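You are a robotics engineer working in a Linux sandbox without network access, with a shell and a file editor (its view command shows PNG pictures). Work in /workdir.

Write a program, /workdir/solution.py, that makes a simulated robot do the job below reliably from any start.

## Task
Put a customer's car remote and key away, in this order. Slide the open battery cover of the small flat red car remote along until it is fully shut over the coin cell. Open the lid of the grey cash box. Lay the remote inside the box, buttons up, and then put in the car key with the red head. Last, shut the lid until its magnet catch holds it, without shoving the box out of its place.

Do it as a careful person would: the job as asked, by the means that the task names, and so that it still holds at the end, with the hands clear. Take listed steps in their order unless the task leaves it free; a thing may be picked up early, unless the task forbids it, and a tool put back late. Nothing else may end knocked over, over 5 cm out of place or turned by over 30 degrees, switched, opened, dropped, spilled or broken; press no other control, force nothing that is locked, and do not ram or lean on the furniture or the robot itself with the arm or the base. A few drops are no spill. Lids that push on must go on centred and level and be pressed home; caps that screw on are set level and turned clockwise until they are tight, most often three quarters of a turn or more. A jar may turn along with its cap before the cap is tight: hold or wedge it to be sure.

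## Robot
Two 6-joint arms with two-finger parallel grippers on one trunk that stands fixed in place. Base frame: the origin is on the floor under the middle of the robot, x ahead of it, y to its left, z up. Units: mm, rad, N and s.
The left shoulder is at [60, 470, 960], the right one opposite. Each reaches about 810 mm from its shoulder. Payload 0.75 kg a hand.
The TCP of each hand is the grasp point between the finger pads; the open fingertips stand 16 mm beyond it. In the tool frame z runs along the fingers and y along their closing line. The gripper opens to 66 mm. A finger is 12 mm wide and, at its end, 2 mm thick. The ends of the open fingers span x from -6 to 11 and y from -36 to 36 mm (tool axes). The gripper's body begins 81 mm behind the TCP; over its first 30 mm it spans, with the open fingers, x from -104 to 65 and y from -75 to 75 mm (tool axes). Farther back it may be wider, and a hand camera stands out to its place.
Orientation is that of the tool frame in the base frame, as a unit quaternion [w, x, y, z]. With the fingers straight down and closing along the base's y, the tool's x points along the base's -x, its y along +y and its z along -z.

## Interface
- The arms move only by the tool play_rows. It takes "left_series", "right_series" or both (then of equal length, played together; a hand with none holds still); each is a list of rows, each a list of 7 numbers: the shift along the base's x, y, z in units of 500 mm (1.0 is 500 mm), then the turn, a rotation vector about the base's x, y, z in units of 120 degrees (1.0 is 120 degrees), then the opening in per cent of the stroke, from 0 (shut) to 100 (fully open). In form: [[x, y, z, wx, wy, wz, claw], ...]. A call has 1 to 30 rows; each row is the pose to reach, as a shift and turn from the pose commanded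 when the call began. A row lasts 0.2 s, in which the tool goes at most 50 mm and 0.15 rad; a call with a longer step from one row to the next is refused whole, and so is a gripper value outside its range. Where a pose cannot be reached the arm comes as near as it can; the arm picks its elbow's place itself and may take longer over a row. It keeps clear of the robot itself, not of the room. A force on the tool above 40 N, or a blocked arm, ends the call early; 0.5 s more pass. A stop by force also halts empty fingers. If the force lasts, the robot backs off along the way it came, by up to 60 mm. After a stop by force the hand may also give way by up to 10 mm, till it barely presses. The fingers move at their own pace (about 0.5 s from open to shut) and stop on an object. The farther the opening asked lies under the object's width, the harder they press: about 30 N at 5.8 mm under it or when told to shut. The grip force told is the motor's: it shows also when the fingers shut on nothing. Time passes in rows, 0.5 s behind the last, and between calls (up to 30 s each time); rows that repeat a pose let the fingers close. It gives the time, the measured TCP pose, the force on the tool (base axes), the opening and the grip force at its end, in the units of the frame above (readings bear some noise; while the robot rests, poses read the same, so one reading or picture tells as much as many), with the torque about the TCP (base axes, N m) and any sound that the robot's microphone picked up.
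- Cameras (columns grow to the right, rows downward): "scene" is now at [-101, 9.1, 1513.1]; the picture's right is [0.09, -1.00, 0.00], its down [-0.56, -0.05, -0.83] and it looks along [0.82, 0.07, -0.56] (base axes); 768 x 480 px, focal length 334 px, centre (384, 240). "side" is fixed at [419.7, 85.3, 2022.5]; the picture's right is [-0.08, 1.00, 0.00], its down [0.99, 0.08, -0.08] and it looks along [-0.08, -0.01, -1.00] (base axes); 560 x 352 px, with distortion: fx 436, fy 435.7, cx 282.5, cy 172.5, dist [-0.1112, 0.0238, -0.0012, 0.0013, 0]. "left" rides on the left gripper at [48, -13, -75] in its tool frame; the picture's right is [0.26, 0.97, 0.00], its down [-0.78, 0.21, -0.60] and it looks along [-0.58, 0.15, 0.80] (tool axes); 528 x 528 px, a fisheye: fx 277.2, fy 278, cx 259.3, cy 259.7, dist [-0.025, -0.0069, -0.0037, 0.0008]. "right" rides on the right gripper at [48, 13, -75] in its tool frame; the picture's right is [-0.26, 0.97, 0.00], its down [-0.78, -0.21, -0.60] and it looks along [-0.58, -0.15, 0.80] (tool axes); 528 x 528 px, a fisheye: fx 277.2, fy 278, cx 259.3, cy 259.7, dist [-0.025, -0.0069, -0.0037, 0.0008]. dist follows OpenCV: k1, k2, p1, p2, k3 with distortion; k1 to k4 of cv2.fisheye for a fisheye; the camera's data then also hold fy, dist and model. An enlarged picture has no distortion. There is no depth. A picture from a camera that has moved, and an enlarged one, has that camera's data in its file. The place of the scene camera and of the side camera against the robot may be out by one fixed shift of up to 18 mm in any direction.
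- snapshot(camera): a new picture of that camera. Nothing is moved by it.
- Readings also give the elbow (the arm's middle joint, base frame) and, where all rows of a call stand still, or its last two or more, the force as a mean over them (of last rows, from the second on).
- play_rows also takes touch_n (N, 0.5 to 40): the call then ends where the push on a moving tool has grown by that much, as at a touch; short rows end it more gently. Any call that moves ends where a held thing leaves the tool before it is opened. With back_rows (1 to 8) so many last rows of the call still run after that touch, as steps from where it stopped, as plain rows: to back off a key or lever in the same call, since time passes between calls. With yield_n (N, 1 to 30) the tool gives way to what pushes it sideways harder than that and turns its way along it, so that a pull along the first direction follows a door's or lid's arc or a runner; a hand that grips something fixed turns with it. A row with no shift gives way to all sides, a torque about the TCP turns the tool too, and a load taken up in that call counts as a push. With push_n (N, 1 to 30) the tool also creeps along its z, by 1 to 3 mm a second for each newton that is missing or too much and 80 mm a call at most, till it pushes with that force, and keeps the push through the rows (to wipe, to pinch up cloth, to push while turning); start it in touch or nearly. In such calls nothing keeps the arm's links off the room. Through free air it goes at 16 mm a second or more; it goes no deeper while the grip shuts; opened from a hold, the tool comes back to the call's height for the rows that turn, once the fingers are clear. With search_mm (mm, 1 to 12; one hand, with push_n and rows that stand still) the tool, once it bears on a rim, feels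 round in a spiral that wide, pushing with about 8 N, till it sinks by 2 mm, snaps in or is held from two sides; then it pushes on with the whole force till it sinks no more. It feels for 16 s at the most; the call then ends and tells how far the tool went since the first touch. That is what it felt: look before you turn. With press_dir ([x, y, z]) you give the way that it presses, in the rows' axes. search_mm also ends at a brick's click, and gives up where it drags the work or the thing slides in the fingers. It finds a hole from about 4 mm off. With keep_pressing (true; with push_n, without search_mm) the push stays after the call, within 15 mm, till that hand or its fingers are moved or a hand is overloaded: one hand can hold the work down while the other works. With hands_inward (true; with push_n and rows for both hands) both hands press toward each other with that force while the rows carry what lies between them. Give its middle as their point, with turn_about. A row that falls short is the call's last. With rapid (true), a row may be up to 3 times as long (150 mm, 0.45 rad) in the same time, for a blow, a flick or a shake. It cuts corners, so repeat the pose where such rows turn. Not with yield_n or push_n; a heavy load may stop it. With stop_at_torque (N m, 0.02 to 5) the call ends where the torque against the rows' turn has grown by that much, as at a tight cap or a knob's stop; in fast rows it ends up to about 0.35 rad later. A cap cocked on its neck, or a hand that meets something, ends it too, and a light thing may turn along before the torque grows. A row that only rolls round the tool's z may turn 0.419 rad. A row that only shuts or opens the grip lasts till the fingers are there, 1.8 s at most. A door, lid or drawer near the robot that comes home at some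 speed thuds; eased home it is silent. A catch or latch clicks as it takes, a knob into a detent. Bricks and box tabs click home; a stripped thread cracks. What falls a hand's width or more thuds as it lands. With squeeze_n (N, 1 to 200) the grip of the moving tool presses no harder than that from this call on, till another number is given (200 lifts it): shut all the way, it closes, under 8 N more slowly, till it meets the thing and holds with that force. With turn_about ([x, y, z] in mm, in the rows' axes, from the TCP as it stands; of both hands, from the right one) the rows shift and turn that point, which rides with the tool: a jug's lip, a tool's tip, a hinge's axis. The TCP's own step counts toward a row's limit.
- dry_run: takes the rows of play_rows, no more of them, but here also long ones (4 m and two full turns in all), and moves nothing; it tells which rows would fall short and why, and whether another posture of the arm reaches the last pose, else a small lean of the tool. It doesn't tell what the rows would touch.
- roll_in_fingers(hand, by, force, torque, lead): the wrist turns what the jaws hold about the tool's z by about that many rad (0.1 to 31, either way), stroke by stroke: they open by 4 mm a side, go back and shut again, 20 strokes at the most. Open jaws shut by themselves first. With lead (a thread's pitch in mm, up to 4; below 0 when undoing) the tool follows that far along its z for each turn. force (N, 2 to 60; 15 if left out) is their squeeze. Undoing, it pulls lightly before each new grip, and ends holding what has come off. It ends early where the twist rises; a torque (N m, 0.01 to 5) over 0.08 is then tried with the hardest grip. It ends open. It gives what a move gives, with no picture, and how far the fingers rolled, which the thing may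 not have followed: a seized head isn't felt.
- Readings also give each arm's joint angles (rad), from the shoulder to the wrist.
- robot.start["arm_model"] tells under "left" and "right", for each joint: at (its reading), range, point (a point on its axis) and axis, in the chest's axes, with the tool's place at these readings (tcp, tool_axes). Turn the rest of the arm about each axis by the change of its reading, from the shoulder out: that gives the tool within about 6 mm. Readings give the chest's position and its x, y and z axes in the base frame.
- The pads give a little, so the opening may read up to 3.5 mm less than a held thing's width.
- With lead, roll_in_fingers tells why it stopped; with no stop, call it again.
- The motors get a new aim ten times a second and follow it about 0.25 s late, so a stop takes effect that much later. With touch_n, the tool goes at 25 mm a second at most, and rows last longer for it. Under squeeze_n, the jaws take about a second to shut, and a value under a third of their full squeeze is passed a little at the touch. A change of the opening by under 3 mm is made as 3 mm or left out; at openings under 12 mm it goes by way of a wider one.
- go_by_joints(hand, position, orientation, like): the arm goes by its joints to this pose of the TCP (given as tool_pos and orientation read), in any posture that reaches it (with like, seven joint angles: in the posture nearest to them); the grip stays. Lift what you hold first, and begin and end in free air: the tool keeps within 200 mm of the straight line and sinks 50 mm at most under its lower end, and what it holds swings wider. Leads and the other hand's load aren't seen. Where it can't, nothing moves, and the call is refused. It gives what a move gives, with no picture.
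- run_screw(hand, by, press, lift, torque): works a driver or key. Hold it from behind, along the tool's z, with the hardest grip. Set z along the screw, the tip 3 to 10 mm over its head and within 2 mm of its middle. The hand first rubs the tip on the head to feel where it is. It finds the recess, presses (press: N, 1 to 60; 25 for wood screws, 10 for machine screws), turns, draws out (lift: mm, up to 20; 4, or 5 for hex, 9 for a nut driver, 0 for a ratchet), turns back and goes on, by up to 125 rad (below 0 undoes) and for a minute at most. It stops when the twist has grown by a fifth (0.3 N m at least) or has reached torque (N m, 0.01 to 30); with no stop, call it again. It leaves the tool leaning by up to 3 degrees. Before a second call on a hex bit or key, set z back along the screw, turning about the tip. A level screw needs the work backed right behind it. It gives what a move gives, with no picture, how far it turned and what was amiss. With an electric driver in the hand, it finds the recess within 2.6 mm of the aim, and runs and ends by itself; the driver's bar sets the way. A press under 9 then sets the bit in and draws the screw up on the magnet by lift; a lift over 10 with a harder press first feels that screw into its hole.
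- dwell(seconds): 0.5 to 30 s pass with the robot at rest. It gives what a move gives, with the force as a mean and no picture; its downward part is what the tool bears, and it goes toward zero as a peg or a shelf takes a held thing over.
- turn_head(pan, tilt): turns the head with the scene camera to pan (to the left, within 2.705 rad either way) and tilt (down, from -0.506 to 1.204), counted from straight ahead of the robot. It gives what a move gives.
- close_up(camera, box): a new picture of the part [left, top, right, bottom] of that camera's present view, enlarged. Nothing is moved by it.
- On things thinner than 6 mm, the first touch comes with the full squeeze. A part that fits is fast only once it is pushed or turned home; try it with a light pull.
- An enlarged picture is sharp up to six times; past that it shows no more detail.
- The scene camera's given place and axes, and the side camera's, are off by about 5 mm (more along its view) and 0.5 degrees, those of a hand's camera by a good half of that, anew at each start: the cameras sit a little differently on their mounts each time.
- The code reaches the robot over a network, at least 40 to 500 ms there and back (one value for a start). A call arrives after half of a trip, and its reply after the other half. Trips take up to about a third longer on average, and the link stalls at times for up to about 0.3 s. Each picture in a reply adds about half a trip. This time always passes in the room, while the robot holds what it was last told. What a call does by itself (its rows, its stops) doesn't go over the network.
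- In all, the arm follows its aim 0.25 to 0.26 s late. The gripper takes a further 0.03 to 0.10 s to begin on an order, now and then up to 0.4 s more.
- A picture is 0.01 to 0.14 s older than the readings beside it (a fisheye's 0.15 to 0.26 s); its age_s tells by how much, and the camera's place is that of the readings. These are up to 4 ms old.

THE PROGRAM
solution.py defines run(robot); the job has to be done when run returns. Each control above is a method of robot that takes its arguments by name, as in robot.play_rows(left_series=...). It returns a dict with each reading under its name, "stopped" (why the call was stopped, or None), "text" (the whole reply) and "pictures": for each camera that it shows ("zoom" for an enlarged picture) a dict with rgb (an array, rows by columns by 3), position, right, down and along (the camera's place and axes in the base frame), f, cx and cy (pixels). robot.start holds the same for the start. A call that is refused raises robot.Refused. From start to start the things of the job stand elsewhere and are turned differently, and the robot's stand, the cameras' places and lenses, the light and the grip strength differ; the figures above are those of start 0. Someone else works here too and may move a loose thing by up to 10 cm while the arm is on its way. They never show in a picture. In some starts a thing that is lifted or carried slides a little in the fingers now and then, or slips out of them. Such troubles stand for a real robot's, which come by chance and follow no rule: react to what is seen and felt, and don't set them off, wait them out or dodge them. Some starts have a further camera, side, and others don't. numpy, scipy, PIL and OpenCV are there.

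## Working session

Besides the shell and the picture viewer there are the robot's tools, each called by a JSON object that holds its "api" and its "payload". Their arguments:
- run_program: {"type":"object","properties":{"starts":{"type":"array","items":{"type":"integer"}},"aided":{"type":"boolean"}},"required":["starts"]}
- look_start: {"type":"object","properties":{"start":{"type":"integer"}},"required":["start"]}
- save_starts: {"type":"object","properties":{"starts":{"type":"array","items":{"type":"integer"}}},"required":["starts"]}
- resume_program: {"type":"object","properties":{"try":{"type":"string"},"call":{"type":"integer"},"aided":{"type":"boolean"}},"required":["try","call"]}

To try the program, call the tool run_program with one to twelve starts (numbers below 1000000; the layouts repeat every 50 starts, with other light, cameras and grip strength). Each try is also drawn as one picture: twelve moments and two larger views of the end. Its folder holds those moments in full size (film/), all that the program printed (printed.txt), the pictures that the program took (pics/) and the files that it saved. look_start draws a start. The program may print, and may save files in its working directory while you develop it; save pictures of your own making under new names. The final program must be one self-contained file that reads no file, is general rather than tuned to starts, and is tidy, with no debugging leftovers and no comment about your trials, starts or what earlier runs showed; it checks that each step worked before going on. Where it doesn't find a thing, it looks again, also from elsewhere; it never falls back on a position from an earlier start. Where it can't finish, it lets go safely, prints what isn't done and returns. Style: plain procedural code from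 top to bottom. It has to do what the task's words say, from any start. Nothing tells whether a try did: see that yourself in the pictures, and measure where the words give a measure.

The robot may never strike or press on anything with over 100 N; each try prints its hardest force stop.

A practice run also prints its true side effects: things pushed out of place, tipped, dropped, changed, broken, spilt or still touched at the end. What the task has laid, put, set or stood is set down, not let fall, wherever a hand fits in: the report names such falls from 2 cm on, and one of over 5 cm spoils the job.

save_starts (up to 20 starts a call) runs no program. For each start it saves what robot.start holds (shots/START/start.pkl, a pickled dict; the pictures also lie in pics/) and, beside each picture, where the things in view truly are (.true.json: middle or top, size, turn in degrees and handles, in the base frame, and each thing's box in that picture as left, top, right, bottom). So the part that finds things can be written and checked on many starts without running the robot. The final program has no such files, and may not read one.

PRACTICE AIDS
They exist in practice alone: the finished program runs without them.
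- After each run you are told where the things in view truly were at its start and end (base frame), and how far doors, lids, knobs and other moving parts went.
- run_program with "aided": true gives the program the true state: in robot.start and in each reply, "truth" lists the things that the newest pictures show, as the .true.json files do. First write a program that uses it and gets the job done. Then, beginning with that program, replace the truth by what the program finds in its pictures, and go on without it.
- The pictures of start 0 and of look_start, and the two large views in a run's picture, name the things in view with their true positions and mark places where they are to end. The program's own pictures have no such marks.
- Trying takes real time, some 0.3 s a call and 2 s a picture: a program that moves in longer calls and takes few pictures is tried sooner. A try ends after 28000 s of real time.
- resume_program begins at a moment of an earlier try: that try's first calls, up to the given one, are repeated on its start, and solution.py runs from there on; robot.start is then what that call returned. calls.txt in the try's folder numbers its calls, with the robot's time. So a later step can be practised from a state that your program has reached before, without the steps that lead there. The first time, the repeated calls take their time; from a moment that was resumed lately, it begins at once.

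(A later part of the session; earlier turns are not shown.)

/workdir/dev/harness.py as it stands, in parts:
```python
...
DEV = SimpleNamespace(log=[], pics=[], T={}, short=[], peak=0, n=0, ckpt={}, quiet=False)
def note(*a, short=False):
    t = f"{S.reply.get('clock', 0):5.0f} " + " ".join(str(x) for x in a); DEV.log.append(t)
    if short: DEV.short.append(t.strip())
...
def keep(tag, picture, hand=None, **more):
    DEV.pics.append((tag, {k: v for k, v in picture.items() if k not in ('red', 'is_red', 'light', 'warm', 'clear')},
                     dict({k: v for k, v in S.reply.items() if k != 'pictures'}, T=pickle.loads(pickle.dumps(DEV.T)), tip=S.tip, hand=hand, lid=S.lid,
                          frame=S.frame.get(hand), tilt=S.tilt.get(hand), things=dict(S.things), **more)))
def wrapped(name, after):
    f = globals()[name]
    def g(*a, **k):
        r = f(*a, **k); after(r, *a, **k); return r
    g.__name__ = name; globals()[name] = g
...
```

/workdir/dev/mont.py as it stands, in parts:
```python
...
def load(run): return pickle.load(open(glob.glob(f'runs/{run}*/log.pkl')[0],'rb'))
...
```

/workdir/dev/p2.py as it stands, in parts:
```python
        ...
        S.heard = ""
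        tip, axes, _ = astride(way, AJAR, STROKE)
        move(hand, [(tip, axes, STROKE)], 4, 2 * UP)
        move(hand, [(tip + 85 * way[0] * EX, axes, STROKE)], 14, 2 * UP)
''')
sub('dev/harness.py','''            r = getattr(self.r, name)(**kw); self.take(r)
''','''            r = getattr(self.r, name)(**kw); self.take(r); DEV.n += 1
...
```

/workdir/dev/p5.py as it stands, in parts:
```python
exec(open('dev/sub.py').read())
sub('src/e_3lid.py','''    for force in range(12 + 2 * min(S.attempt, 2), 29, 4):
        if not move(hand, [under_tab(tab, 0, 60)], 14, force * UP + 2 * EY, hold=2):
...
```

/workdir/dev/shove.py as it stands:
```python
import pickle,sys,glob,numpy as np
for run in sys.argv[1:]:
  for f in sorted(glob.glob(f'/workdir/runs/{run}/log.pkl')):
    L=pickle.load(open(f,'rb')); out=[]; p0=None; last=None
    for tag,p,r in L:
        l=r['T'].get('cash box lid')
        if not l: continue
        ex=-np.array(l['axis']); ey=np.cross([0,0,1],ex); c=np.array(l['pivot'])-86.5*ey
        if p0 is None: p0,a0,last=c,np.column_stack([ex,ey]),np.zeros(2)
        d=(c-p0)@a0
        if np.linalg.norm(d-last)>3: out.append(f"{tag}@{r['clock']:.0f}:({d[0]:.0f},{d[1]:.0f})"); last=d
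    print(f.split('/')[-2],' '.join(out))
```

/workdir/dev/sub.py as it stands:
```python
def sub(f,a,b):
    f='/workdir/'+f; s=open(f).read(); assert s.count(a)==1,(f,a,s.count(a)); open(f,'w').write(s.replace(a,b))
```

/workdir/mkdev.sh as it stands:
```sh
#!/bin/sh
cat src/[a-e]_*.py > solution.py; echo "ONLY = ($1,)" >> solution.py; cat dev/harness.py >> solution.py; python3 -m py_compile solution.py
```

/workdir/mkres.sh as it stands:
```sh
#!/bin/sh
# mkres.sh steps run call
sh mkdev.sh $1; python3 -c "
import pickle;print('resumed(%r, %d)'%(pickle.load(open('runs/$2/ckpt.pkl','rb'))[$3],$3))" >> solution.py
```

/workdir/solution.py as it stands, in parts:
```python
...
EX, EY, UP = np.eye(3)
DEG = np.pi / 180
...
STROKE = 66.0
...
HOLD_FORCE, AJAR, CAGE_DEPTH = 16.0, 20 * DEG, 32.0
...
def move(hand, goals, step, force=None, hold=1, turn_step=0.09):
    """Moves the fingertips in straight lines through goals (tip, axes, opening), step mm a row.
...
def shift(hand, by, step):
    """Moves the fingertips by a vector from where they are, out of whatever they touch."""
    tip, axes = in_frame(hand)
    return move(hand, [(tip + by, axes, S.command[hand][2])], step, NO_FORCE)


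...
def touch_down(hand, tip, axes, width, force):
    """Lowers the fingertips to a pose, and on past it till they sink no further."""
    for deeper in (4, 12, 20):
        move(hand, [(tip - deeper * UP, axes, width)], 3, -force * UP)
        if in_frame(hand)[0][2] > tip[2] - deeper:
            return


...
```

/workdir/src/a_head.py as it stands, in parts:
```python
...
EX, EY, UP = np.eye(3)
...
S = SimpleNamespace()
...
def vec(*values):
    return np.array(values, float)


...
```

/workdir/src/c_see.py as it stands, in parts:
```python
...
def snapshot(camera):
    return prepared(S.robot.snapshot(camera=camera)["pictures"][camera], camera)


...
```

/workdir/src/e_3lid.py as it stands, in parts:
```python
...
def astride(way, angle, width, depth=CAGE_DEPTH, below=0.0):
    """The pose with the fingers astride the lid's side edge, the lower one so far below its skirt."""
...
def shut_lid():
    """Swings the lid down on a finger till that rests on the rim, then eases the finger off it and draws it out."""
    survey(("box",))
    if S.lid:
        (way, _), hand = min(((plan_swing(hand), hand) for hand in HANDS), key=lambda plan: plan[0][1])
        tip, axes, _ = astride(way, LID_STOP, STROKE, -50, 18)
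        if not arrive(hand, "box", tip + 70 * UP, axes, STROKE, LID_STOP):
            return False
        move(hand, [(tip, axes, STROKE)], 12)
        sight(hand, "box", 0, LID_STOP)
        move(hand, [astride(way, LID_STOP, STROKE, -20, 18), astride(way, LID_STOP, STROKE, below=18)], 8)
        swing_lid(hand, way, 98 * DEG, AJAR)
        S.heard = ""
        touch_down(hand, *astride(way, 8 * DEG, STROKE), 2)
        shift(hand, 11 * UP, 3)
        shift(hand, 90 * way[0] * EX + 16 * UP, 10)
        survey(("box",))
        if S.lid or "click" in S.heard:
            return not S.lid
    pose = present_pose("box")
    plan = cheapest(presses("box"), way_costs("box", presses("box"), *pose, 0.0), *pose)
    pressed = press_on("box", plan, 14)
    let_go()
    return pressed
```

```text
truly, at the end (base frame, mm): red car remote battery cover middle [378.0, 68.0, 898.0], slid to 0.0 (shut 0.0, open 24.0); cash box lid middle [433.0, 79.0, 956.0], turned to -0.0 degrees (shut 0.0, open 105.0); red car remote middle [388.0, 89.0, 890.0], turned 154.0 degrees; cash box top [432.0, 77.0, 884.0], turned 154.0 degrees; car key middle [473.0, 75.0, 887.0], turned -26.0 degrees; blister pack middle [450.0, 519.0, 884.0], turned -87.0 degrees; blister pack middle [451.0, 429.0, 884.0], turned -88.0 degrees; blister pack middle [451.0, 609.0, 884.0], turned -91.0 degrees; access card middle [497.0, -372.0, 883.0], turned -91.0 degrees; battery pack middle [520.0, -620.0, 906.0], turned -82.0 degrees; card tray middle [530.0, -320.0, 886.0], turned -90.0 degrees; access card middle [563.0, -372.0, 883.0], turned -89.0 degrees; access card middle [497.0, -268.0, 883.0], turned -91.0 degrees; battery pack middle [510.0, -730.0, 906.0], turned -95.0 degrees; access card middle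 [563.0, -268.0, 883.0], turned -90.0 degrees
truly, parts that move: red car remote battery cover slides from 0 (shut) to 24 (open) mm: 24 at the start, -0 to 24 on the way, 0 at the end; cash box lid turns from 0 (shut) to 105 (open) degrees: -0 at the start, -0 to 105 on the way, -0 at the end; red car remote unlock button slides from 0 (shut) to 2 (open) mm: -0 at the start, -0 to -0 on the way, -0 at the end; red car remote lock button slides from 0 (shut) to 2 (open) mm: -0 at the start, -0 to -0 on the way, -0 at the end; label printer print button slides from 0 (shut) to 2 (open) mm: -0 at the start, -0 to -0 on the way, -0 at the end; electronics bench cards drawer slides from 0 (shut) to 330 (open) mm: 0 at the start, 0 to 0 on the way, 0 at the end; heat sealer arm turns from 0 (shut) to 28 (open) degrees: -0 at the start, -0 to -0 on the way, -0 at the end; label printer lid turns from 0 (shut) to 100 (open) degrees: -0 at the start, -0 to -0 on the way, -0 at the end
35 cover 24.4 24.0; 48 cover 4.3 4.0; 56 HEARD thud; 64 cover 0.5 0.0; 67 == shut-bat True [436 74 156]; 113 carry remote r c8 True; 139 STOP stopped in row 6 (left hand): the held thing left the tool; the commanded pose is now the; 139 HEARD click, thud; 142 carry remote l c3 False; 191 carry remote l c5 True; 256 move_box off [-6.6 -1. ] -0.4; 284 hold_box r True 0 lid -0.0; 301 break_catch l True 1 lid 15.5; 315 ajar 17 lid 17.4; 352 == open-box True [438 60 179]; 404 carry remote l c0 True; 404 == layi-rem True [437 60 179]; 451 carry key l c1 True; 451 == putt-key True [436 61 180]; 496 HEARD click; 506 == shut-box True [434 64 179]; 551 move_box off [-4.2  2.8] -1.8; 551 == leav-box True [432 77 154]

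start 68: the program ran to its end; ended at 508 s after 237 calls; force stops 1, the hardest at 40 N; side effects: none; picture: runs/053_start68/film.png
truly, at the start (base frame, mm): red car remote battery cover middle [434.0, -100.0, 894.0], slid to 24.0 (shut 0.0, open 24.0); cash box lid middle [489.0, 125.0, 956.0], turned to -0.0 degrees (shut 0.0, open 105.0); red car remote middle [434.0, -101.0, 886.0], turned 163.0 degrees; car key middle [365.0, 454.0, 883.0], turned -68.0 degrees; blister pack middle [451.0, 479.0, 884.0], turned -88.0 degrees; blister pack middle [450.0, 569.0, 884.0], turned -87.0 degrees; battery pack middle [520.0, -570.0, 906.0], turned -82.0 degrees; blister pack middle [451.0, 659.0, 884.0], turned -91.0 degrees; access card middle [497.0, -322.0, 883.0], turned -91.0 degrees; battery pack middle [510.0, -680.0, 906.0], turned -95.0 degrees; access card middle [563.0, -322.0, 883.0], turned -89.0 degrees; card tray middle [530.0, -270.0, 886.0], turned -90.0 degrees; access card middle [497.0, -218.0, 883.0], turned -91.0 degrees
truly, at the end (base frame, mm): red car remote battery cover middle [532.0, 126.0, 898.0], slid to 0.0 (shut 0.0, open 24.0); cash box lid middle [489.0, 127.0, 956.0], turned to -0.0 degrees (shut 0.0, open 105.0); red car remote middle [527.0, 104.0, 890.0], turned -15.0 degrees; car key middle [475.0, 156.0, 887.0], turned -97.0 degrees; blister pack middle [451.0, 479.0, 884.0], turned -88.0 degrees; blister pack middle [450.0, 569.0, 884.0], turned -87.0 degrees; battery pack middle [520.0, -570.0, 906.0], turned -82.0 degrees; blister pack middle [451.0, 659.0, 884.0], turned -91.0 degrees; access card middle [497.0, -322.0, 883.0], turned -91.0 degrees; battery pack middle [510.0, -680.0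, 906.0], turned -95.0 degrees; access card middle [563.0, -322.0, 883.0], turned -89.0 degrees; card tray middle [530.0, -270.0, 886.0], turned -90.0 degrees; access card middle [497.0, -218.0, 883.0], turned -91.0 degrees
truly, parts that move: red car remote battery cover slides from 0 (shut) to 24 (open) mm: 24 at the start, -0 to 24 on the way, 0 at the end; cash box lid turns from 0 (shut) to 105 (open) degrees: -0 at the start, -0 to 105 on the way, -0 at the end; red car remote unlock button slides from 0 (shut) to 2 (open) mm: -0 at the start, -0 to -0 on the way, -0 at the end; red car remote lock button slides from 0 (shut) to 2 (open) mm: -0 at the start, -0 to -0 on the way, -0 at the end; label printer print button slides from 0 (shut) to 2 (open) mm: -0 at the start, -0 to -0 on the way, -0 at the end; label printer lid turns from 0 (shut) to 100 (open) degrees: -0 at the start, -0 to -0 on the way, -0 at the end; electronics bench cards drawer slides from 0 (shut) to 330 (open) mm: 0 at the start, 0 to 0 on the way, 0 at the end; heat sealer arm turns from 0 (shut) to 28 (open) degrees: -0 at the start, -0 to -0 on the way, -0 at the end
33 cover 24.0 24.0; 43 cover 3.9 4.1; 50 HEARD thud; 62 cover -0.2 0.0; 64 == shut-bat True [487 125 101]; 117 carry remote r c2 True; 152 hold_box r True 0 lid -0.0; 177 STOP stopped in row 10 (left hand): the force on the tool passed its limit at 40 N (the reading; 179 break_catch l False 2 lid 0.1; 180 == open-box False [471 127 103]; 249 move_box off [ 0.2 -4.5] 1.3; 271 hold_box r True 2 lid -0.0; 292 break_catch l True 3 lid 16.1; 305 ajar 17 lid 17.5; 343 == open-box True [441 125 101]; 385 carry remote r c8 True; 385 == layi-rem True [440 125 101]; 427 carry key l c0 True; 427 == putt-key True [444 124 100]; 465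 HEARD click; 474 == shut-box True [436 180 103]; 508 move_box off [0.1 1.1] 0.2; 508 == leav-box True [487 126 102]

start 69: the program ran to its end; ended at 570 s after 283 calls; force stops 0; side effects: none; picture: runs/053_start69/film.png
truly, at the start (base frame, mm): red car remote battery cover middle [326.0, -20.0, 894.0], slid to 24.0 (shut 0.0, open 24.0); cash box lid middle [455.0, 33.0, 956.0], turned to -0.0 degrees (shut 0.0, open 105.0); red car remote middle [326.0, -21.0, 886.0], turned 178.0 degrees; car key middle [561.0, 278.0, 883.0], turned -80.0 degrees; blister pack middle [451.0, 429.0, 884.0], turned -88.0 degrees; blister pack middle [450.0, 519.0, 884.0], turned -87.0 degrees; blister pack middle [451.0, 609.0, 884.0], turned -91.0 degrees; access card middle [497.0, -372.0, 883.0], turned -91.0 degrees; battery pack middle [520.0, -620.0, 906.0], turned -82.0 degrees; card tray middle [530.0, -320.0, 886.0], turned -90.0 degrees; access card middle [563.0, -372.0, 883.0], turned -89.0 degrees; access card middle [497.0, -268.0, 883.0], turned -91.0 degrees; battery pack middle [510.0, -730.0, 906.0], turned -95.0 degrees; access card middle [563.0, -268.0, 883.0], turned -90.0 degrees
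truly, at the end (base frame, mm): red car remote battery cover middle [453.0, -30.0, 898.0], slid to 0.0 (shut 0.0, open 24.0); cash box lid middle [459.0, 33.0, 956.0], turned to -0.0 degrees (shut 0.0, open 105.0); red car remote middle [456.0, -8.0, 890.0], turned 173.0 degrees; car key middle [459.0, 92.0, 887.0], turned -177.0 degrees; blister pack middle [451.0, 429.0, 884.0], turned -88.0 degrees; blister pack middle [450.0, 519.0, 884.0], turned -87.0 degrees; blister pack middle [451.0, 609.0, 884.0], turned -91.0 degrees; access card middle [497.0, -372.0, 883.0], turned -91.0 degrees; battery pack middle [520.0, -620.0, 906.0], turned -82.0 degrees; card tray middle [530.0, -320.0, 886.0], turned -90.0 degrees; access card middle [563.0, -372.0, 883.0], turned -89.0 degrees; access card middle [497.0, -268.0, 883.0], turned -91.0 degrees; battery pack middle [510.0, -730.0, 906.0], turned -95.0 degrees; access card middle [563.0, -268.0, 883.0], turned -90.0 degrees
truly, parts that move: red car remote battery cover slides from 0 (shut) to 24 (open) mm: 24 at the start, -0 to 24 on the way, 0 at the end; cash box lid turns from 0 (shut) to 105 (open) degrees: -0 at the start, -0 to 105 on the way, -0 at the end; red car remote lock button slides from 0 (shut) to 2 (open) mm: -0 at the start, -0 to -0 on the way, -0 at the end; red car remote unlock button slides from 0 (shut) to 2 (open) mm: -0 at the start, -0 to -0 on the way, -0 at the end; label printer print button slides from 0 (shut) to 2 (open) mm: -0 at the start, -0 to -0 on the way, -0 at the end; electronics bench cards drawer slides from 0 (shut) to 330 (open) mm: 0 at the start, 0 to 0 on the way, 0 at the end; label printer lid turns from 0 (shut) to 100 (open) degrees: -0 at the start, -0 to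 -0 on the way, -0 at the end; heat sealer arm turns from 0 (shut) to 28 (open) degrees: -0 at the start, -0 to -0 on the way, -0 at the end
29 cover 23.8 24.0; 40 cover 3.3 4.1; 46 HEARD thud; 56 cover 0.0 0.0; 58 == shut-bat True [453 33 92]; 88 drag remote r c6 True; 132 move_box off [-2.8 -3.9] 0.1; 161 drag remote r c4 True; 189 hold_box r True 0 lid -0.0; 203 break_catch l True 1 lid -0.0; 217 sight#30 box NONE q0.37 lid14 d [4.8 1.3 6.9] tilt [2.2 2.8 0. ] tip [-154.8  -26.8  120.5]; 217 ajar 0 lid -0.0; 221 == open-box False [413 35 118]; 262 hold_box r True 1 lid -0.0; 278 break_catch l True 2 lid -0.0; 288 sight#39 box NONE q0.38 lid9 d [0. 0. 0.] tilt [0. 0. 0.] tip [-174.2  -13.6  185.6]; 292 == open-box False [404 46 119]; 333 hold_box r True 2 lid -0.0; 349 break_catch l True 3 lid 18.7; 363 ajar 21 lid 20.6; 396 == open-box True [392 58 121]; 437 carry remote r c4 True; 437 == layi-rem True [394 61 122]; 474 carry key l c0 True; 474 == putt-key True [396 59 121]; 512 HEARD click; 522 == shut-box True [408 157 115]; 570 move_box off [ 3.5 -8.8] 0.6; 570 == leav-box False [457 33 92]; 570 == leav-box True [457 33 92]

start 70: the program ran to its end; ended at 379 s after 164 calls; force stops 0; side effects: none; picture: runs/053_start70/film.png
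truly, at the start (base frame, mm): red car remote battery cover middle [382.0, -150.0, 894.0], slid to 24.0 (shut 0.0, open 24.0); cash box lid middle [410.0, 32.0, 956.0], turned to -0.0 degrees (shut 0.0, open 105.0); red car remote middle [380.0, -150.0, 886.0], turned 90.0 degrees; car key middle [587.0, 314.0, 883.0], turned 95.0 degrees; blister pack middle [451.0, 429.0, 884.0], turned -88.0 degrees; blister pack middle [450.0, 519.0, 884.0], turned -87.0 degrees; blister pack middle [451.0, 609.0, 884.0], turned -91.0 degrees; access card middle [497.0, -372.0, 883.0], turned -91.0 degrees; battery pack middle [520.0, -620.0, 906.0], turned -82.0 degrees; card tray middle [530.0, -320.0, 886.0], turned -90.0 degrees; access card middle [563.0, -372.0, 883.0], turned -89.0 degrees; access card middle [497.0, -268.0, 883.0], turned -91.0 degrees; red car remote lock button middle [404.0, -159.0, 896.0], slid to -0.0 (shut 0.0, open 2.0); battery pack middle [510.0, -730.0, 906.0], turned -95.0 degrees; coin cell middle [358.0, -150.0, 890.0], turned 90.0 degrees; access card middle [563.0, -268.0, 883.0], turned -90.0 degrees
truly, at the end (base frame, mm): red car remote battery cover middle [371.0, 36.0, 898.0], slid to 0.0 (shut 0.0, open 24.0); cash box lid middle [406.0, 29.0, 956.0], turned to -0.0 degrees (shut 0.0, open 105.0); red car remote middle [386.0, 52.0, 890.0], turned 136.0 degrees; car key middle [447.0, -15.0, 887.0], turned 134.0 degrees; blister pack middle [450.0, 519.0, 884.0], turned -87.0 degrees; blister pack middle [451.0, 429.0, 884.0], turned -88.0 degrees; blister pack middle [451.0, 609.0, 884.0], turned -91.0 degrees; access card middle [497.0, -372.0, 883.0], turned -91.0 degrees; battery pack middle [520.0, -620.0, 906.0],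 turned -82.0 degrees; card tray middle [530.0, -320.0, 886.0], turned -90.0 degrees; access card middle [563.0, -372.0, 883.0], turned -89.0 degrees; access card middle [497.0, -268.0, 883.0], turned -91.0 degrees; battery pack middle [510.0, -730.0, 906.0], turned -95.0 degrees; access card middle [563.0, -268.0, 883.0], turned -90.0 degrees
truly, parts that move: red car remote battery cover slides from 0 (shut) to 24 (open) mm: 24 at the start, -0 to 24 on the way, 0 at the end; cash box lid turns from 0 (shut) to 105 (open) degrees: -0 at the start, -0 to 105 on the way, -0 at the end; red car remote lock button slides from 0 (shut) to 2 (open) mm: -0 at the start, -0 to -0 on the way, -0 at the end; red car remote unlock button slides from 0 (shut) to 2 (open) mm: -0 at the start, -0 to -0 on the way, -0 at the end; electronics bench cards drawer slides from 0 (shut) to 330 (open) mm: 0 at the start, 0 to 0 on the way, 0 at the end; label printer print button slides from 0 (shut) to 2 (open) mm: -0 at the start, -0 to -0 on the way, -0 at the end; heat sealer arm turns from 0 (shut) to 28 (open) degrees: -0 at the start, -0 to -0 on the way, -0 at the end; label printer lid turns from 0 (shut) to 100 (open) degrees: -0 at the start, -0 to -0 on the way, -0 at the end
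34 cover 24.6 24.0; 46 cover 3.4 4.0; 54 HEARD thud; 68 cover 0.5 0.0; 71 == shut-bat True [412 34 -45]; 106 hold_box l True 0 lid -0.0; 129 break_catch r True 1 lid 18.5; 150 ajar 22 lid 21.9; 195 == open-box True [426 33 -46]; 242 carry remote r c1 True; 242 == layi-rem True [426 33 -46]; 296 carry key l c2 True; 296 == putt-key True [426 33 -46]; 338 HEARD click; 346 == shut-box True [431 29 -46]; 378 move_box off [-4.2 -3.8] -0.5; 378 == leav-box True [408 30 -46]

start 71: the program ran to its end; ended at 461 s after 218 calls; force stops 0; side effects: none; picture: runs/053_start71/film.png
truly, at the start (base frame, mm): red car remote battery cover middle [378.0, -49.0, 894.0], slid to 24.0 (shut 0.0, open 24.0); cash box lid middle [518.0, 80.0, 956.0], turned to -0.0 degrees (shut 0.0, open 105.0); red car remote middle [379.0, -48.0, 886.0], turned -44.0 degrees; car key middle [394.0, 149.0, 883.0], turned 91.0 degrees; blister pack middle [450.0, 519.0, 884.0], turned -87.0 degrees; blister pack middle [451.0, 429.0, 884.0], turned -88.0 degrees; blister pack middle [451.0, 609.0, 884.0], turned -91.0 degrees; access card middle [497.0, -372.0, 883.0], turned -91.0 degrees; battery pack middle [520.0, -620.0, 906.0], turned -82.0 degrees; card tray middle [530.0, -320.0, 886.0], turned -90.0 degrees; access card middle [563.0, -372.0, 883.0], turned -89.0 degrees; access card middle [497.0, -268.0, 883.0], turned -91.0 degrees; battery pack middle [510.0, -730.0, 906.0], turned -95.0 degrees; access card middle [563.0, -268.0, 883.0], turned -90.0 degrees
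truly, at the end (base frame, mm): red car remote battery cover middle [490.0, 114.0, 898.0], slid to 0.0 (shut 0.0, open 24.0); cash box lid middle [519.0, 80.0, 956.0], turned to -0.0 degrees (shut 0.0, open 105.0); red car remote middle [512.0, 114.0, 890.0], turned 89.0 degrees; car key middle [510.0, 45.0, 887.0], turned 169.0 degrees; blister pack middle [451.0, 429.0, 884.0], turned -88.0 degrees; blister pack middle [450.0, 519.0, 884.0], turned -87.0 degrees; blister pack middle [451.0, 609.0, 884.0], turned -91.0 degrees; access card middle [497.0, -372.0, 883.0], turned -91.0 degrees; battery pack middle [520.0, -620.0, 906.0], turned -82.0 degrees; card tray middle [530.0, -320.0, 886.0], turned -90.0 degrees; access card middle [497.0, -268.0, 883.0], turned -91.0 degrees; access card middle [563.0, -372.0, 883.0], turned -89.0 degrees; battery pack middle [510.0, -730.0, 906.0], turned -95.0 degrees; access card middle [563.0, -268.0, 883.0], turned -90.0 degrees
truly, parts that move: red car remote battery cover slides from 0 (shut) to 24 (open) mm: 24 at the start, -0 to 24 on the way, 0 at the end; cash box lid turns from 0 (shut) to 105 (open) degrees: -0 at the start, -0 to 105 on the way, -0 at the end; red car remote lock button slides from 0 (shut) to 2 (open) mm: -0 at the start, -0 to -0 on the way, -0 at the end; red car remote unlock button slides from 0 (shut) to 2 (open) mm: -0 at the start, -0 to -0 on the way, -0 at the end; label printer print button slides from 0 (shut) to 2 (open) mm: -0 at the start, -0 to -0 on the way, -0 at the end; label printer lid turns from 0 (shut) to 100 (open) degrees: -0 at the start, -0 to -0 on the way, -0 at the end; electronics bench cards drawer slides from 0 (shut) to 330 (open) mm: 0 at the start, 0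 to 0 on the way, 0 at the end; heat sealer arm turns from 0 (shut) to 28 (open) degrees: -0 at the start, -0 to -0 on the way, -0 at the end
33 cover 24.1 24.0; 46 cover 26.0 4.0; 59 cover 26.0 4.0; 72 cover 3.8 4.0; 81 HEARD thud; 89 cover -0.1 0.0; 92 == shut-bat True [533 91 -91]; 137 carry remote r c1 True; 162 hold_box l True 0 lid -0.0; 182 break_catch r True 1 lid 19.2; 196 ajar 22 lid 22.3; 236 == open-box True [540 84 -89]; 286 carry remote l c1 True; 286 == layi-rem True [540 84 -89]; 342 carry key l c2 True; 342 == putt-key True [540 87 -90]; 386 HEARD click; 393 == shut-box True [539 89 -90]; 428 move_box off [-4.7 -8.5] 0.4; 428 == leav-box False [516 72 -90]; 460 move_box off [ 0.9 -0.5] 0.7; 460 == leav-box True [521 80 -89]

start 73: the program ran to its end; ended at 509 s after 226 calls; force stops 0; side effects: none; picture: runs/053_start73/film.png
truly, at the start (base frame, mm): red car remote battery cover middle [349.0, -106.0, 894.0], slid to 24.0 (shut 0.0, open 24.0); cash box lid middle [471.0, 91.0, 956.0], turned to -0.0 degrees (shut 0.0, open 105.0); red car remote middle [348.0, -106.0, 886.0], turned 71.0 degrees; car key middle [589.0, 322.0, 883.0], turned -10.0 degrees; battery pack middle [520.0, -570.0, 906.0], turned -82.0 degrees; access card middle [497.0, -322.0, 883.0], turned -91.0 degrees; battery pack middle [510.0, -680.0, 906.0], turned -95.0 degrees; cash box middle [469.0, 91.0, 906.0], turned 83.0 degrees; access card middle [563.0, -322.0, 883.0], turned -89.0 degrees; card tray middle [530.0, -270.0, 886.0], turned -90.0 degrees; coin cell middle [327.0, -99.0, 890.0], turned 71.0 degrees; access card middle [497.0, -218.0, 883.0], turned -91.0 degrees; red car remote unlock button middle [374.0, -105.0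, 896.0], slid to -0.0 (shut 0.0, open 2.0); red car remote lock button middle [368.0, -123.0, 896.0], slid to -0.0 (shut 0.0, open 2.0)
truly, at the end (base frame, mm): red car remote battery cover middle [475.0, 126.0, 898.0], slid to 0.0 (shut 0.0, open 24.0); cash box lid middle [469.0, 96.0, 956.0], turned to -0.0 degrees (shut 0.0, open 105.0); red car remote middle [482.0, 147.0, 890.0], turned 163.0 degrees; car key middle [444.0, 32.0, 887.0], turned -77.0 degrees; blister pack middle [451.0, 479.0, 884.0], turned -88.0 degrees; blister pack middle [450.0, 569.0, 884.0], turned -87.0 degrees; battery pack middle [520.0, -570.0, 906.0], turned -82.0 degrees; blister pack middle [451.0, 659.0, 884.0], turned -91.0 degrees; access card middle [497.0, -322.0, 883.0], turned -91.0 degrees; battery pack middle [510.0, -680.0, 906.0], turned -95.0 degrees; access card middle [563.0, -322.0, 883.0], turned -89.0 degrees; card tray middle [530.0, -270.0, 886.0], turned -90.0 degrees; access card middle [497.0, -218.0, 883.0], turned -91.0 degrees
truly, parts that move: red car remote battery cover slides from 0 (shut) to 24 (open) mm: 24 at the start, -0 to 24 on the way, 0 at the end; cash box lid turns from 0 (shut) to 105 (open) degrees: -0 at the start, -0 to 105 on the way, -0 at the end; red car remote unlock button slides from 0 (shut) to 2 (open) mm: -0 at the start, -0 to -0 on the way, -0 at the end; red car remote lock button slides from 0 (shut) to 2 (open) mm: -0 at the start, -0 to -0 on the way, -0 at the end; label printer print button slides from 0 (shut) to 2 (open) mm: -0 at the start, -0 to -0 on the way, -0 at the end; electronics bench cards drawer slides from 0 (shut) to 330 (open) mm: 0 at the start, 0 to 0 on the way, 0 at the end; label printer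 lid turns from 0 (shut) to 100 (open) degrees: -0 at the start, -0 to -0 on the way, -0 at the end; heat sealer arm turns from 0 (shut) to 28 (open) degrees: -0 at the start, -0 to -0 on the way, -0 at the end
37 cover 23.7 24.0; 49 cover 3.3 4.0; 57 HEARD thud; 69 cover 0.5 0.0; 72 == shut-bat True [469 91 83]; 122 move_box off [-5.1  2.7] 1.3; 142 hold_box l True 0 lid -0.0; 173 break_catch r True 2 lid 16.3; 187 ajar 19 lid 19.3; 228 == open-box True [428 69 60]; 275 carry remote r c3 True; 275 == layi-rem True [428 70 60]; 319 carry key l c18 True; 370 carry key l c14 True; 418 carry key r c2 True; 418 == putt-key True [426 70 60]; 460 HEARD click; 471 == shut-box True [421 44 57]; 508 move_box off [-2.4  4.9] -0.3; 508 == leav-box True [467 96 83]

start 76: the program ran to its end; ended at 548 s after 245 calls; force stops 0; side effects: none; picture: runs/053_start76/film.png
truly, at the start (base frame, mm): red car remote battery cover middle [382.0, -150.0, 894.0], slid to 24.0 (shut 0.0, open 24.0); cash box lid middle [426.0, 28.0, 956.0], turned to -0.0 degrees (shut 0.0, open 105.0); red car remote middle [380.0, -150.0, 886.0], turned 90.0 degrees; car key middle [426.0, 325.0, 883.0], turned -107.0 degrees; blister pack middle [451.0, 429.0, 884.0], turned -88.0 degrees; blister pack middle [450.0, 519.0, 884.0], turned -87.0 degrees; blister pack middle [451.0, 609.0, 884.0], turned -91.0 degrees; access card middle [497.0, -372.0, 883.0], turned -91.0 degrees; battery pack middle [520.0, -620.0, 906.0], turned -82.0 degrees; card tray middle [530.0, -320.0, 886.0], turned -90.0 degrees; access card middle [563.0, -372.0, 883.0], turned -89.0 degrees; access card middle [497.0, -268.0, 883.0], turned -91.0 degrees; red car remote lock button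 middle [404.0, -159.0, 896.0], slid to -0.0 (shut 0.0, open 2.0); coin cell middle [358.0, -150.0, 890.0], turned 90.0 degrees; battery pack middle [510.0, -730.0, 906.0], turned -95.0 degrees; access card middle [563.0, -268.0, 883.0], turned -90.0 degrees
truly, at the end (base frame, mm): red car remote battery cover middle [414.0, -33.0, 898.0], slid to 0.0 (shut 0.0, open 24.0); cash box lid middle [428.0, 31.0, 956.0], turned to -0.0 degrees (shut 0.0, open 105.0); red car remote middle [424.0, -13.0, 890.0], turned 153.0 degrees; cash box top [430.0, 30.0, 884.0], turned -106.0 degrees; car key middle [449.0, 79.0, 887.0], turned -25.0 degrees; blister pack middle [451.0, 429.0, 884.0], turned -88.0 degrees; blister pack middle [450.0, 519.0, 884.0], turned -87.0 degrees; blister pack middle [451.0, 609.0, 884.0], turned -91.0 degrees; access card middle [497.0, -372.0, 883.0], turned -91.0 degrees; battery pack middle [520.0, -620.0, 906.0], turned -82.0 degrees; card tray middle [530.0, -320.0, 886.0], turned -90.0 degrees; access card middle [497.0, -268.0, 883.0], turned -91.0 degrees; access card middle [563.0, -372.0, 883.0], turned -89.0 degrees; battery pack middle [510.0, -730.0, 906.0], turned -95.0 degrees; access card middle [563.0, -268.0, 883.0], turned -90.0 degrees
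truly, parts that move: red car remote battery cover slides from 0 (shut) to 24 (open) mm: 24 at the start, -0 to 24 on the way, 0 at the end; cash box lid turns from 0 (shut) to 105 (open) degrees: -0 at the start, -0 to 105 on the way, -0 at the end; red car remote lock button slides from 0 (shut) to 2 (open) mm: -0 at the start, -0 to -0 on the way, -0 at the end; red car remote unlock button slides from 0 (shut) to 2 (open) mm: -0 at the start, -0 to -0 on the way, -0 at the end; electronics bench cards drawer slides from 0 (shut) to 330 (open) mm: 0 at the start, 0 to 0 on the way, 0 at the end; label printer print button slides from 0 (shut) to 2 (open) mm: -0 at the start, -0 to -0 on the way, -0 at the end; heat sealer arm turns from 0 (shut) to 28 (open) degrees: -0 at the start, -0 to -0 on the way, -0 at the end; label printer lid turns from 0 (shut) to 100 (open) degrees: -0 at the start, -0 to -0 on the way, -0 at the end
32 cover 24.8 24.0; 45 cover 3.9 4.0; 53 HEARD thud; 61 cover -0.1 0.0; 64 == shut-bat True [428 27 -106]; 93 hold_box r True 0 lid -0.0; 117 break_catch l True 1 lid 21.4; 131 ajar 0 lid 23.3; 137 == open-box False [444 30 -106]; 139 HEARD click; 187 hold_box r True 1 lid -0.0; 212 break_catch l True 2 lid 19.8; 226 ajar 0 lid 21.8; 232 == open-box False [460 35 -107]; 233 HEARD click; 282 hold_box r True 2 lid -0.0; 306 break_catch l True 3 lid 21.2; 321 ajar 22 lid 23.1; 366 == open-box True [469 38 -109]; 420 carry remote r c1 True; 420 == layi-rem True [469 37 -109]; 469 carry key l c1 True; 469 == putt-key True [469 34 -109]; 505 HEARD click; 512 == shut-box True [458 20 -108]; 547 move_box off [1.7 3.2] -0.7; 547 == leav-box True [430 30 -106]
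```

```bash
cd /workdir && python3 dev/shove.py '053*' | cut -c1-400; for s in 69 68 73 54; do echo == $s; grep -B14 -E "== shut-box" runs/053_start$s/log.txt | grep -E "move|sight|HEARD|travel" | cut -c1-125; done
```

```text
053_start50 24_box@203:(5,-0) 25_hold_box@212:(12,-0) 28_break_catch@230:(15,4) 32_scene@282:(14,8)
053_start54 16_hold_box@113:(4,-1) 19_break_catch@132:(8,7) 23_scene@184:(7,11) 41_scene@369:(-12,11) 45_scene@402:(1,-4)
053_start55 24_scene@232:(-4,-9) 27_hold_box@259:(-13,-10) 30_break_catch@278:(-24,-2) 34_scene@332:(-30,1) 38_box@365:(-47,44) 53_scene@535:(-36,54) 57_scene@585:(-0,-1)
053_start56 19_hold_box@135:(5,1) 23_box@171:(8,2) 25_box@191:(9,5) 46_scene@438:(-0,1)
053_start57 17_hold_box@116:(-10,-1) 19_box@134:(-13,-0) 20_break_catch@143:(-13,7) 24_scene@190:(-13,17) 27_hold_box@218:(-21,16) 30_break_catch@244:(-24,35) 37_hold_box@319:(-32,36) 40_break_catch@346:(-36,40) 44_scene@394:(-34,54) 47_hold_box@421:(-41,54) 50_break_catch@448:(-43,69) 51_box@458:(-42,73) 55_hold_box@512:(-50,73) 58_break_catch@538:(-52,76) 62_scene@600:(-51,80) 83_scene@846:(-46,
053_start63 27_scene@256:(8,6) 30_hold_box@284:(0,4) 33_break_catch@301:(-6,6) 37_scene@352:(-7,12) 47_key@451:(-4,13) 51_scene@506:(-2,10) 55_scene@551:(5,-0)
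053_start68 20_hold_box@152:(3,1) 23_box@172:(6,7) 24_break_catch@179:(5,19) 25_scene@201:(47,-5) 28_scene@249:(2,30) 31_hold_box@271:(7,32) 34_break_catch@292:(10,37) 35_box@301:(9,40) 38_scene@343:(9,45) 48_key@427:(7,42) 52_scene@474:(64,40) 56_scene@508:(1,-0)
053_start69 19_scene@132:(-3,32) 25_hold_box@189:(3,35) 28_break_catch@203:(4,40) 35_hold_box@262:(13,48) 40_scene@312:(27,47) 43_hold_box@333:(32,54) 47_box@359:(32,57) 50_scene@396:(27,60) 55_remote@437:(30,58) 60_key@474:(27,56) 64_scene@522:(126,40) 68_scene@570:(-0,-4)
053_start70 16_hold_box@106:(11,0) 19_break_catch@129:(13,6) 23_scene@195:(10,10) 37_scene@346:(17,10) 41_scene@378:(0,-6)
053_start71 17_remote@89:(-11,13) 26_hold_box@162:(1,15) 30_box@192:(3,18) 33_scene@236:(-4,20) 47_scene@393:(-9,19) 51_scene@428:(9,-4) 55_scene@460:(-0,1)
053_start73 16_scene@122:(-23,20) 19_hold_box@142:(-29,24) 22_box@164:(-32,28) 24_box@183:(-30,34) 27_scene@228:(-27,37) 45_key@418:(-27,40) 49_scene@471:(-52,42) 53_scene@508:(4,3)
053_start76 16_hold_box@93:(-6,0) 19_break_catch@117:(-7,4) 23_scene@162:(-7,15) 26_hold_box@187:(-13,15) 29_break_catch@212:(-16,19) 33_scene@257:(-15,28) 36_hold_box@282:(-20,28) 39_break_catch@306:(-21,35) 53_key@469:(-18,37) 57_scene@512:(-2,30) 61_scene@547:(-3,0)
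== 69
  478  travel l e [-0.7  0.2  5.7] q [0.0, -0.14, 1.39, 0.0, 1.89, 0.0]
  490  travel l e [-5.5  0.6 -3.8] q [-1.45, -0.45, 2.37, 2.23, 0.54, 1.1]
  490 sight#62 box ok q0.68 lid105 d [-4.5  7.7 -2.4] tilt [-0.1  2.5  0. ] tip [171.1 139.8 253.9]
  494  move l at [175.4 136.4 179.1] w65.9 g0 F[ 0 -1  9] e [ 0.4 -0.8 -6.2]
  494 sight#63 box ok q0.66 lid105 d [-0.8  9.3 -5.9] tilt [-0.1  2.5  0. ] tip [177.2 138.7 182.7]
  499  move l at [ 93.7 137.1 183.3] w65.9 g0 F[11 -2 -1] e [ 0.7 -0.2 -2.1]
  507  move l at [ 82.8 -61.6 117.1] w65.9 g0 F[13  4 -2] e [ 1.4 -3.5 -6.4]
  510  move l at [ 79.9 -78.7  88.8] w64.3 g0 F[17  4 12] e [-0.3 -4.9  4. ]
  512  move l at [ 80.9 -82.6  91.8] w65.9 g0 F[  0   2 -15] e [ 0.9 -3.9 -8. ]
  512 HEARD click
  515  move l at [173.6 -84.7  99.9] w65.9 g1 F[-19   1 -11] e [ 2.7 -2.1 -7.8]
  522  travel l e [-5.8  7.   0.3] q [0.0, -0.14, 1.39, 0.0, 1.89, 0.0]
== 68
  439  travel l e [  0.4   3.2 -10.6] q [0.09, -0.29, 2.29, -1.61, 1.49, -0.88]
  439 sight#50 box ok q0.73 lid105 d [-17.6 -14.2  -1.9] tilt [1.2 2.  0. ] tip [182.1 126.9 246.6]
  443  move l at [175.1 140.9 181.3] w64.3 g0 F[-1 -1  8] e [ 0.1  3.7 -4. ]
  443 sight#51 box ok q0.73 lid105 d [-19.1 -14.1  -1.5] tilt [0.2 2.2 0. ] tip [174.1 140.3 180.9]
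  448  move l at [ 94.2 135.2 175.3] w64.3 g0 F[ 8 11  1] e [  1.2  -2.1 -10.1]
  456  move l at [ 84.5 -38.3 104.6] w64.5 g1 F[ 8 15 -3] e [  4.3   1.  -13.4]
  459  move l at [ 79.4 -47.3  81.1] w64.7 g0 F[ 8 15 12] e [ 0.8  2.8 -2.4]
  460  move l at [ 78.3 -49.4  81.4] w64.0 g0 F[ 6  9 20] e [-0.4  0.8  5.9]
  462  move l at [ 78.8 -47.8  84.8] w65.9 g0 F[ -4  -8 -12] e [ 0.5  1.6 -7.6]
  465  move l at [166.9 -42.   94.8] w65.9 g0 F[ -5 -16  -9] e [-1.9  5.8 -5.9]
  465 HEARD click
  474  travel l e [ 1.3 -5.8  4.9] q [0.0, -0.14, 1.39, 0.0, 1.89, 0.0]
== 73
  424  travel r e [-4.8  0.7  1.1] q [0.0, -0.14, 1.39, 0.0, 1.89, 0.0]
  436  travel r e [-2.4  2.2 -2.5] q [1.39, -0.01, 2.03, -2.45, 0.56, -0.87]
  436 sight#47 box ok q0.78 lid105 d [ 5.2 -1.4 -8.2] tilt [0.  1.8 0. ] tip [-177.  144.  261.]
  441  move r at [-177.6  133.1  182.1] w64.7 g0 F[1 1 9] e [-2.6 -4.1 -3.3]
  441 sight#48 box ok q0.68 lid105 d [ 6.2 -4.5 -7.5] tilt [-0.4  1.5  0. ] tip [-177.3  133.   181.4]
  446  move r at [-91.9 138.1 176.8] w64.7 g0 F[-16  -2   0] e [ 1.1  0.9 -8.5]
  455  move r at [-83.8 -60.  118.5] w66.0 g2 F[-18   2  -2] e [-2.4 -1.8 -4.9]
  459  move r at [-80.3 -75.1  91.2] w64.4 g0 F[-17   3   9] e [-0.1 -1.3  6.4]
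  460  move r at [-81.7 -75.6  91.5] w65.7 g2 F[  4   2 -13] e [ -1.3  -0.5 -10.7]
  460 HEARD click
  463  move r at [-174.   -77.2  110.1] w65.3 g0 F[15  1 -4] e [-2.4 -1.6  2.6]
  471  travel r e [-9.7 -0.   2.3] q [0.0, -0.14, 1.39, 0.0, 1.89, 0.0]
== 54
  319  travel l e [0.2 0.4 1.6] q [0.0, -0.14, 1.39, 0.0, 1.89, 0.0]
  329  travel l e [-3.8 -0.2  6.1] q [-1.25, -0.35, 2.3, 1.87, 0.94, 0.83]
  329 sight#39 box ok q0.61 lid105 d [ 4.1 -1.1  4.9] tilt [-0.8 -1.5  0. ] tip [-178.3  141.   256.5]
  334  move l at [-176.1  138.8  183.3] w64.7 g0 F[2 1 6] e [-1.1  1.6 -2. ]
  334 sight#40 box ok q0.57 lid105 d [ 1.5 -6.3  2.1] tilt [-1.4 -2.5  0. ] tip [-176.3  143.4  186.2]
  340  move l at [-92.  134.8 178.7] w64.7 g0 F[-10   5   1] e [ 1.  -2.4 -6.7]
  348  move l at [-80.6 -33.8 108.7] w64.1 g1 F[-8 14 -2] e [-0.3  5.4 -9.2]
  351  move l at [-78.1 -44.4  85. ] w64.7 g0 F[-8 13 10] e [0.5 5.8 1.5]
  353  move l at [-79.6 -40.2  88.3] w66.1 g0 F[ -3   4 -10] e [-1.5  4.2 -7.7]
  353 HEARD click
  356  move l at [-169.   -33.5  103.1] w66.1 g0 F[  7 -14  -4] e [ 0.6  6.7 -1.2]
  369  travel l e [-6.4  1.3 -1.6] q [0.0, -0.14, 1.39, 0.0, 1.89, 0.0]
```

```bash
cd /workdir && cat > dev/trace.py <<'EOF'

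def box_now():
    l = DEV.T['cash box lid']; ex = -vec(*l['axis']); ey = np.cross(UP, ex); return vec(*l['pivot']) - 86.5 * ey, np.column_stack([ex, ey])
def traced(r, h, *a, **k):
    for cam in ('scene', h): keep(f"{len(DEV.pics)}_t", S.robot.snapshot(camera=cam)['pictures'][cam], None if cam == 'scene' else h)
    c, ax = box_now(); DEV.c0 = getattr(DEV, 'c0', c)
    note(f'    trace#{len(DEV.pics)-2}', (c - DEV.c0) @ ax, 'yaw', round(np.degrees(np.arctan2(ax[1, 0], ax[0, 0])), 1), 'lid', DEV.T['cash box lid']['now'])
for n in ('move', 'stay', 'travel'): wrapped(n, traced)
EOF
grep survey runs/053_start69/log.txt | tail -4 | cut -c1-60; grep -n "== putt" runs/053_start69/log.txt; python3 -c "
import pickle;print(list(pickle.load(open('runs/053_start69/ckpt.pkl','rb'))))"
```

```text
  522 survey#64 @255 {'b': [405, 154, 115]} lid 0 | lid -0.0
  522 survey#65 @257 {'b': [405, 154, 115]} lid 0 | lid -0.0
  570 survey#68 @281 {'b': [454, 21, 93]} lid 0 | lid -0.0 p
  570 survey#69 @283 {'b': [454, 30, 92]} lid 0 | lid -0.0 p
219:  474 == putt-key True [396 59 121]
[3, 13, 44, 57, 75, 90, 126, 160, 196, 199, 220, 239, 255, 257, 281, 283]
```

```bash
cd /workdir && sh mkres.sh 4 053_start69 239 && cat dev/trace.py >> solution.py
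```

```text
(no output)
```

{"api": "resume_program", "payload": {"try": "053_start69", "call": 239, "aided": true}}

```text
start 69: the program ran to its end; ended at 525 s after 34 calls; force stops 0; side effects: cash box was pushed out of place; picture: runs/054_start69/film.png
truly, at the start (base frame, mm): red car remote battery cover middle [326.0, -20.0, 894.0], slid to 24.0 (shut 0.0, open 24.0); cash box lid middle [455.0, 33.0, 956.0], turned to -0.0 degrees (shut 0.0, open 105.0); red car remote middle [326.0, -21.0, 886.0], turned 178.0 degrees; car key middle [561.0, 278.0, 883.0], turned -80.0 degrees; blister pack middle [451.0, 429.0, 884.0], turned -88.0 degrees; blister pack middle [450.0, 519.0, 884.0], turned -87.0 degrees; blister pack middle [451.0, 609.0, 884.0], turned -91.0 degrees; access card middle [497.0, -372.0, 883.0], turned -91.0 degrees; battery pack middle [520.0, -620.0, 906.0], turned -82.0 degrees; card tray middle [530.0, -320.0, 886.0], turned -90.0 degrees; access card middle [563.0, -372.0, 883.0], turned -89.0 degrees; access card middle [497.0, -268.0, 883.0], turned -91.0 degrees; battery pack middle [510.0, -730.0, 906.0], turned -95.0 degrees; access card middle [563.0, -268.0, 883.0], turned -90.0 degrees
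truly, at the end (base frame, mm): red car remote battery cover middle [424.0, 15.0, 898.0], slid to 0.0 (shut 0.0, open 24.0); cash box lid middle [398.0, 73.0, 956.0], turned to -0.0 degrees (shut 0.0, open 105.0); red car remote middle [415.0, 36.0, 890.0], turned -158.0 degrees; car key middle [369.0, 122.0, 887.0], turned -138.0 degrees; blister pack middle [450.0, 519.0, 884.0], turned -87.0 degrees; blister pack middle [451.0, 429.0, 884.0], turned -88.0 degrees; blister pack middle [451.0, 609.0, 884.0], turned -91.0 degrees; access card middle [497.0, -372.0, 883.0], turned -91.0 degrees; battery pack middle [520.0, -620.0, 906.0], turned -82.0 degrees; card tray middle [530.0, -320.0, 886.0], turned -90.0 degrees; access card middle [563.0, -372.0, 883.0], turned -89.0 degrees; access card middle [497.0, -268.0, 883.0], turned -91.0 degrees; battery pack middle [510.0, -730.0, 906.0], turned -95.0 degrees; access card middle [563.0, -268.0, 883.0], turned -90.0 degrees
truly, parts that move: red car remote battery cover slides from 0 (shut) to 24 (open) mm: 24 at the start, -0 to 24 on the way, 0 at the end; cash box lid turns from 0 (shut) to 105 (open) degrees: -0 at the start, -0 to 105 on the way, -0 at the end; red car remote lock button slides from 0 (shut) to 2 (open) mm: -0 at the start, -0 to -0 on the way, -0 at the end; red car remote unlock button slides from 0 (shut) to 2 (open) mm: -0 at the start, -0 to -0 on the way, -0 at the end; label printer print button slides from 0 (shut) to 2 (open) mm: -0 at the start, -0 to -0 on the way, -0 at the end; electronics bench cards drawer slides from 0 (shut) to 330 (open) mm: 0 at the start, 0 to 0 on the way, 0 at the end; label printer lid turns from 0 (shut) to 100 (open) degrees: -0 at the start, -0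 to -0 on the way, -0 at the end; heat sealer arm turns from 0 (shut) to 28 (open) degrees: -0 at the start, -0 to -0 on the way, -0 at the end
513 HEARD click; 524 == shut-box True [396 71 122]
```

```bash
cd /workdir && d=$(ls -d runs/* | tail -1); echo $d; cut -c1-130 $d/log.txt
```

```text
runs/054_start69
  479 survey#0 @241 {'b': [395, 55, 121]} lid 105 | lid 105.0 piv [322.0, 14.0, 934.0] cov 0.0 rem [414.0, 23.0, 890.0] key [369.0
  490  travel l e [-6.   0.1 -4. ] q [-1.45, -0.45, 2.37, 2.23, 0.53, 1.1]
  490     trace#1 [0. 0.] yaw 120.7 lid 105.0
  490 sight#3 box ok q0.74 lid105 d [-3.8  7.6 -2.2] tilt [-0.1  2.6  0. ] tip [171.6 140.7 253.6]
  494  move l at [175.2 136.4 181.2] w65.9 g0 F[-1 -1 10] e [ 0.2 -0.8 -4.2]
  494     trace#4 [0. 0.] yaw 120.7 lid 105.0
  494 sight#6 box ok q0.64 lid105 d [-0.2 10.3 -5.5] tilt [-0.2  2.6  0. ] tip [176.3 139.  184.5]
  500  move l at [ 92.8 138.5 182.7] w65.9 g0 F[12 -2 -1] e [-0.2  1.3 -2.6]
  500     trace#7 [0. 0.] yaw 120.7 lid 105.0
  508  move l at [ 83.3 -59.8 116.2] w65.9 g1 F[14  4 -2] e [ 1.9 -1.6 -7.2]
  508     trace#9 [-0.5 -0.9] yaw 120.7 lid 14.5
  511  move l at [ 80.2 -76.2  87.5] w64.4 g0 F[15  4  8] e [-0.1 -2.5  2.7]
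  511     trace#11 [-5.6 -2.4] yaw 119.4 lid 4.6
  513  move l at [ 81.7 -78.5  91.4] w65.9 g1 F[  0   3 -15] e [ 1.5 -2.3 -7.2]
  513     trace#13 [-5.6 -2.4] yaw 119.4 lid 5.4
  513 HEARD click
  516  move l at [175.2 -82.1 107.2] w65.9 g0 F[-15   1  -3] e [ 3.5 -3.6 -0.2]
  516     trace#15 [11.6 -7.4] yaw 121.9 lid -0.0
  524  travel l e [-3.7  3.3 -2. ] q [0.0, -0.14, 1.39, 0.0, 1.89, 0.0]
  524     trace#17 [11.6 -7.4] yaw 121.9 lid -0.0
  524 survey#19 @273 {'b': [391, 68, 122]} lid 0 | lid -0.0 piv [323.0, 26.0, 934.0] cov 0.0 rem [415.0, 36.0, 890.0] key [369.0, 
  524 == shut-box True [396 71 122]
```

```bash
cd /workdir && cat > /tmp/ed.py <<'EOF'
exec(open('dev/sub.py').read())
sub('src/e_3lid.py','''        touch_down(hand, *astride(way, 8 * DEG, STROKE), 2)
        shift(hand, 11 * UP, 3)
        shift(hand, 90 * way[0] * EX + 16 * UP, 10)
''','''        tip, axes, _ = astride(way, AJAR, STROKE)
        move(hand, [(tip + 15 * way[0] * EX, axes, STROKE)], 3, UP)
        move(hand, [(tip + 30 * way[0] * EX, axes, STROKE)], 3, UP)
        move(hand, [(tip + 90 * way[0] * EX + 20 * UP, axes, STROKE)], 8, UP)
''')
EOF
python3 /tmp/ed.py; sh mkres.sh 4 053_start69 239 && cat dev/trace.py >> solution.py
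```

```text
(no output)
```

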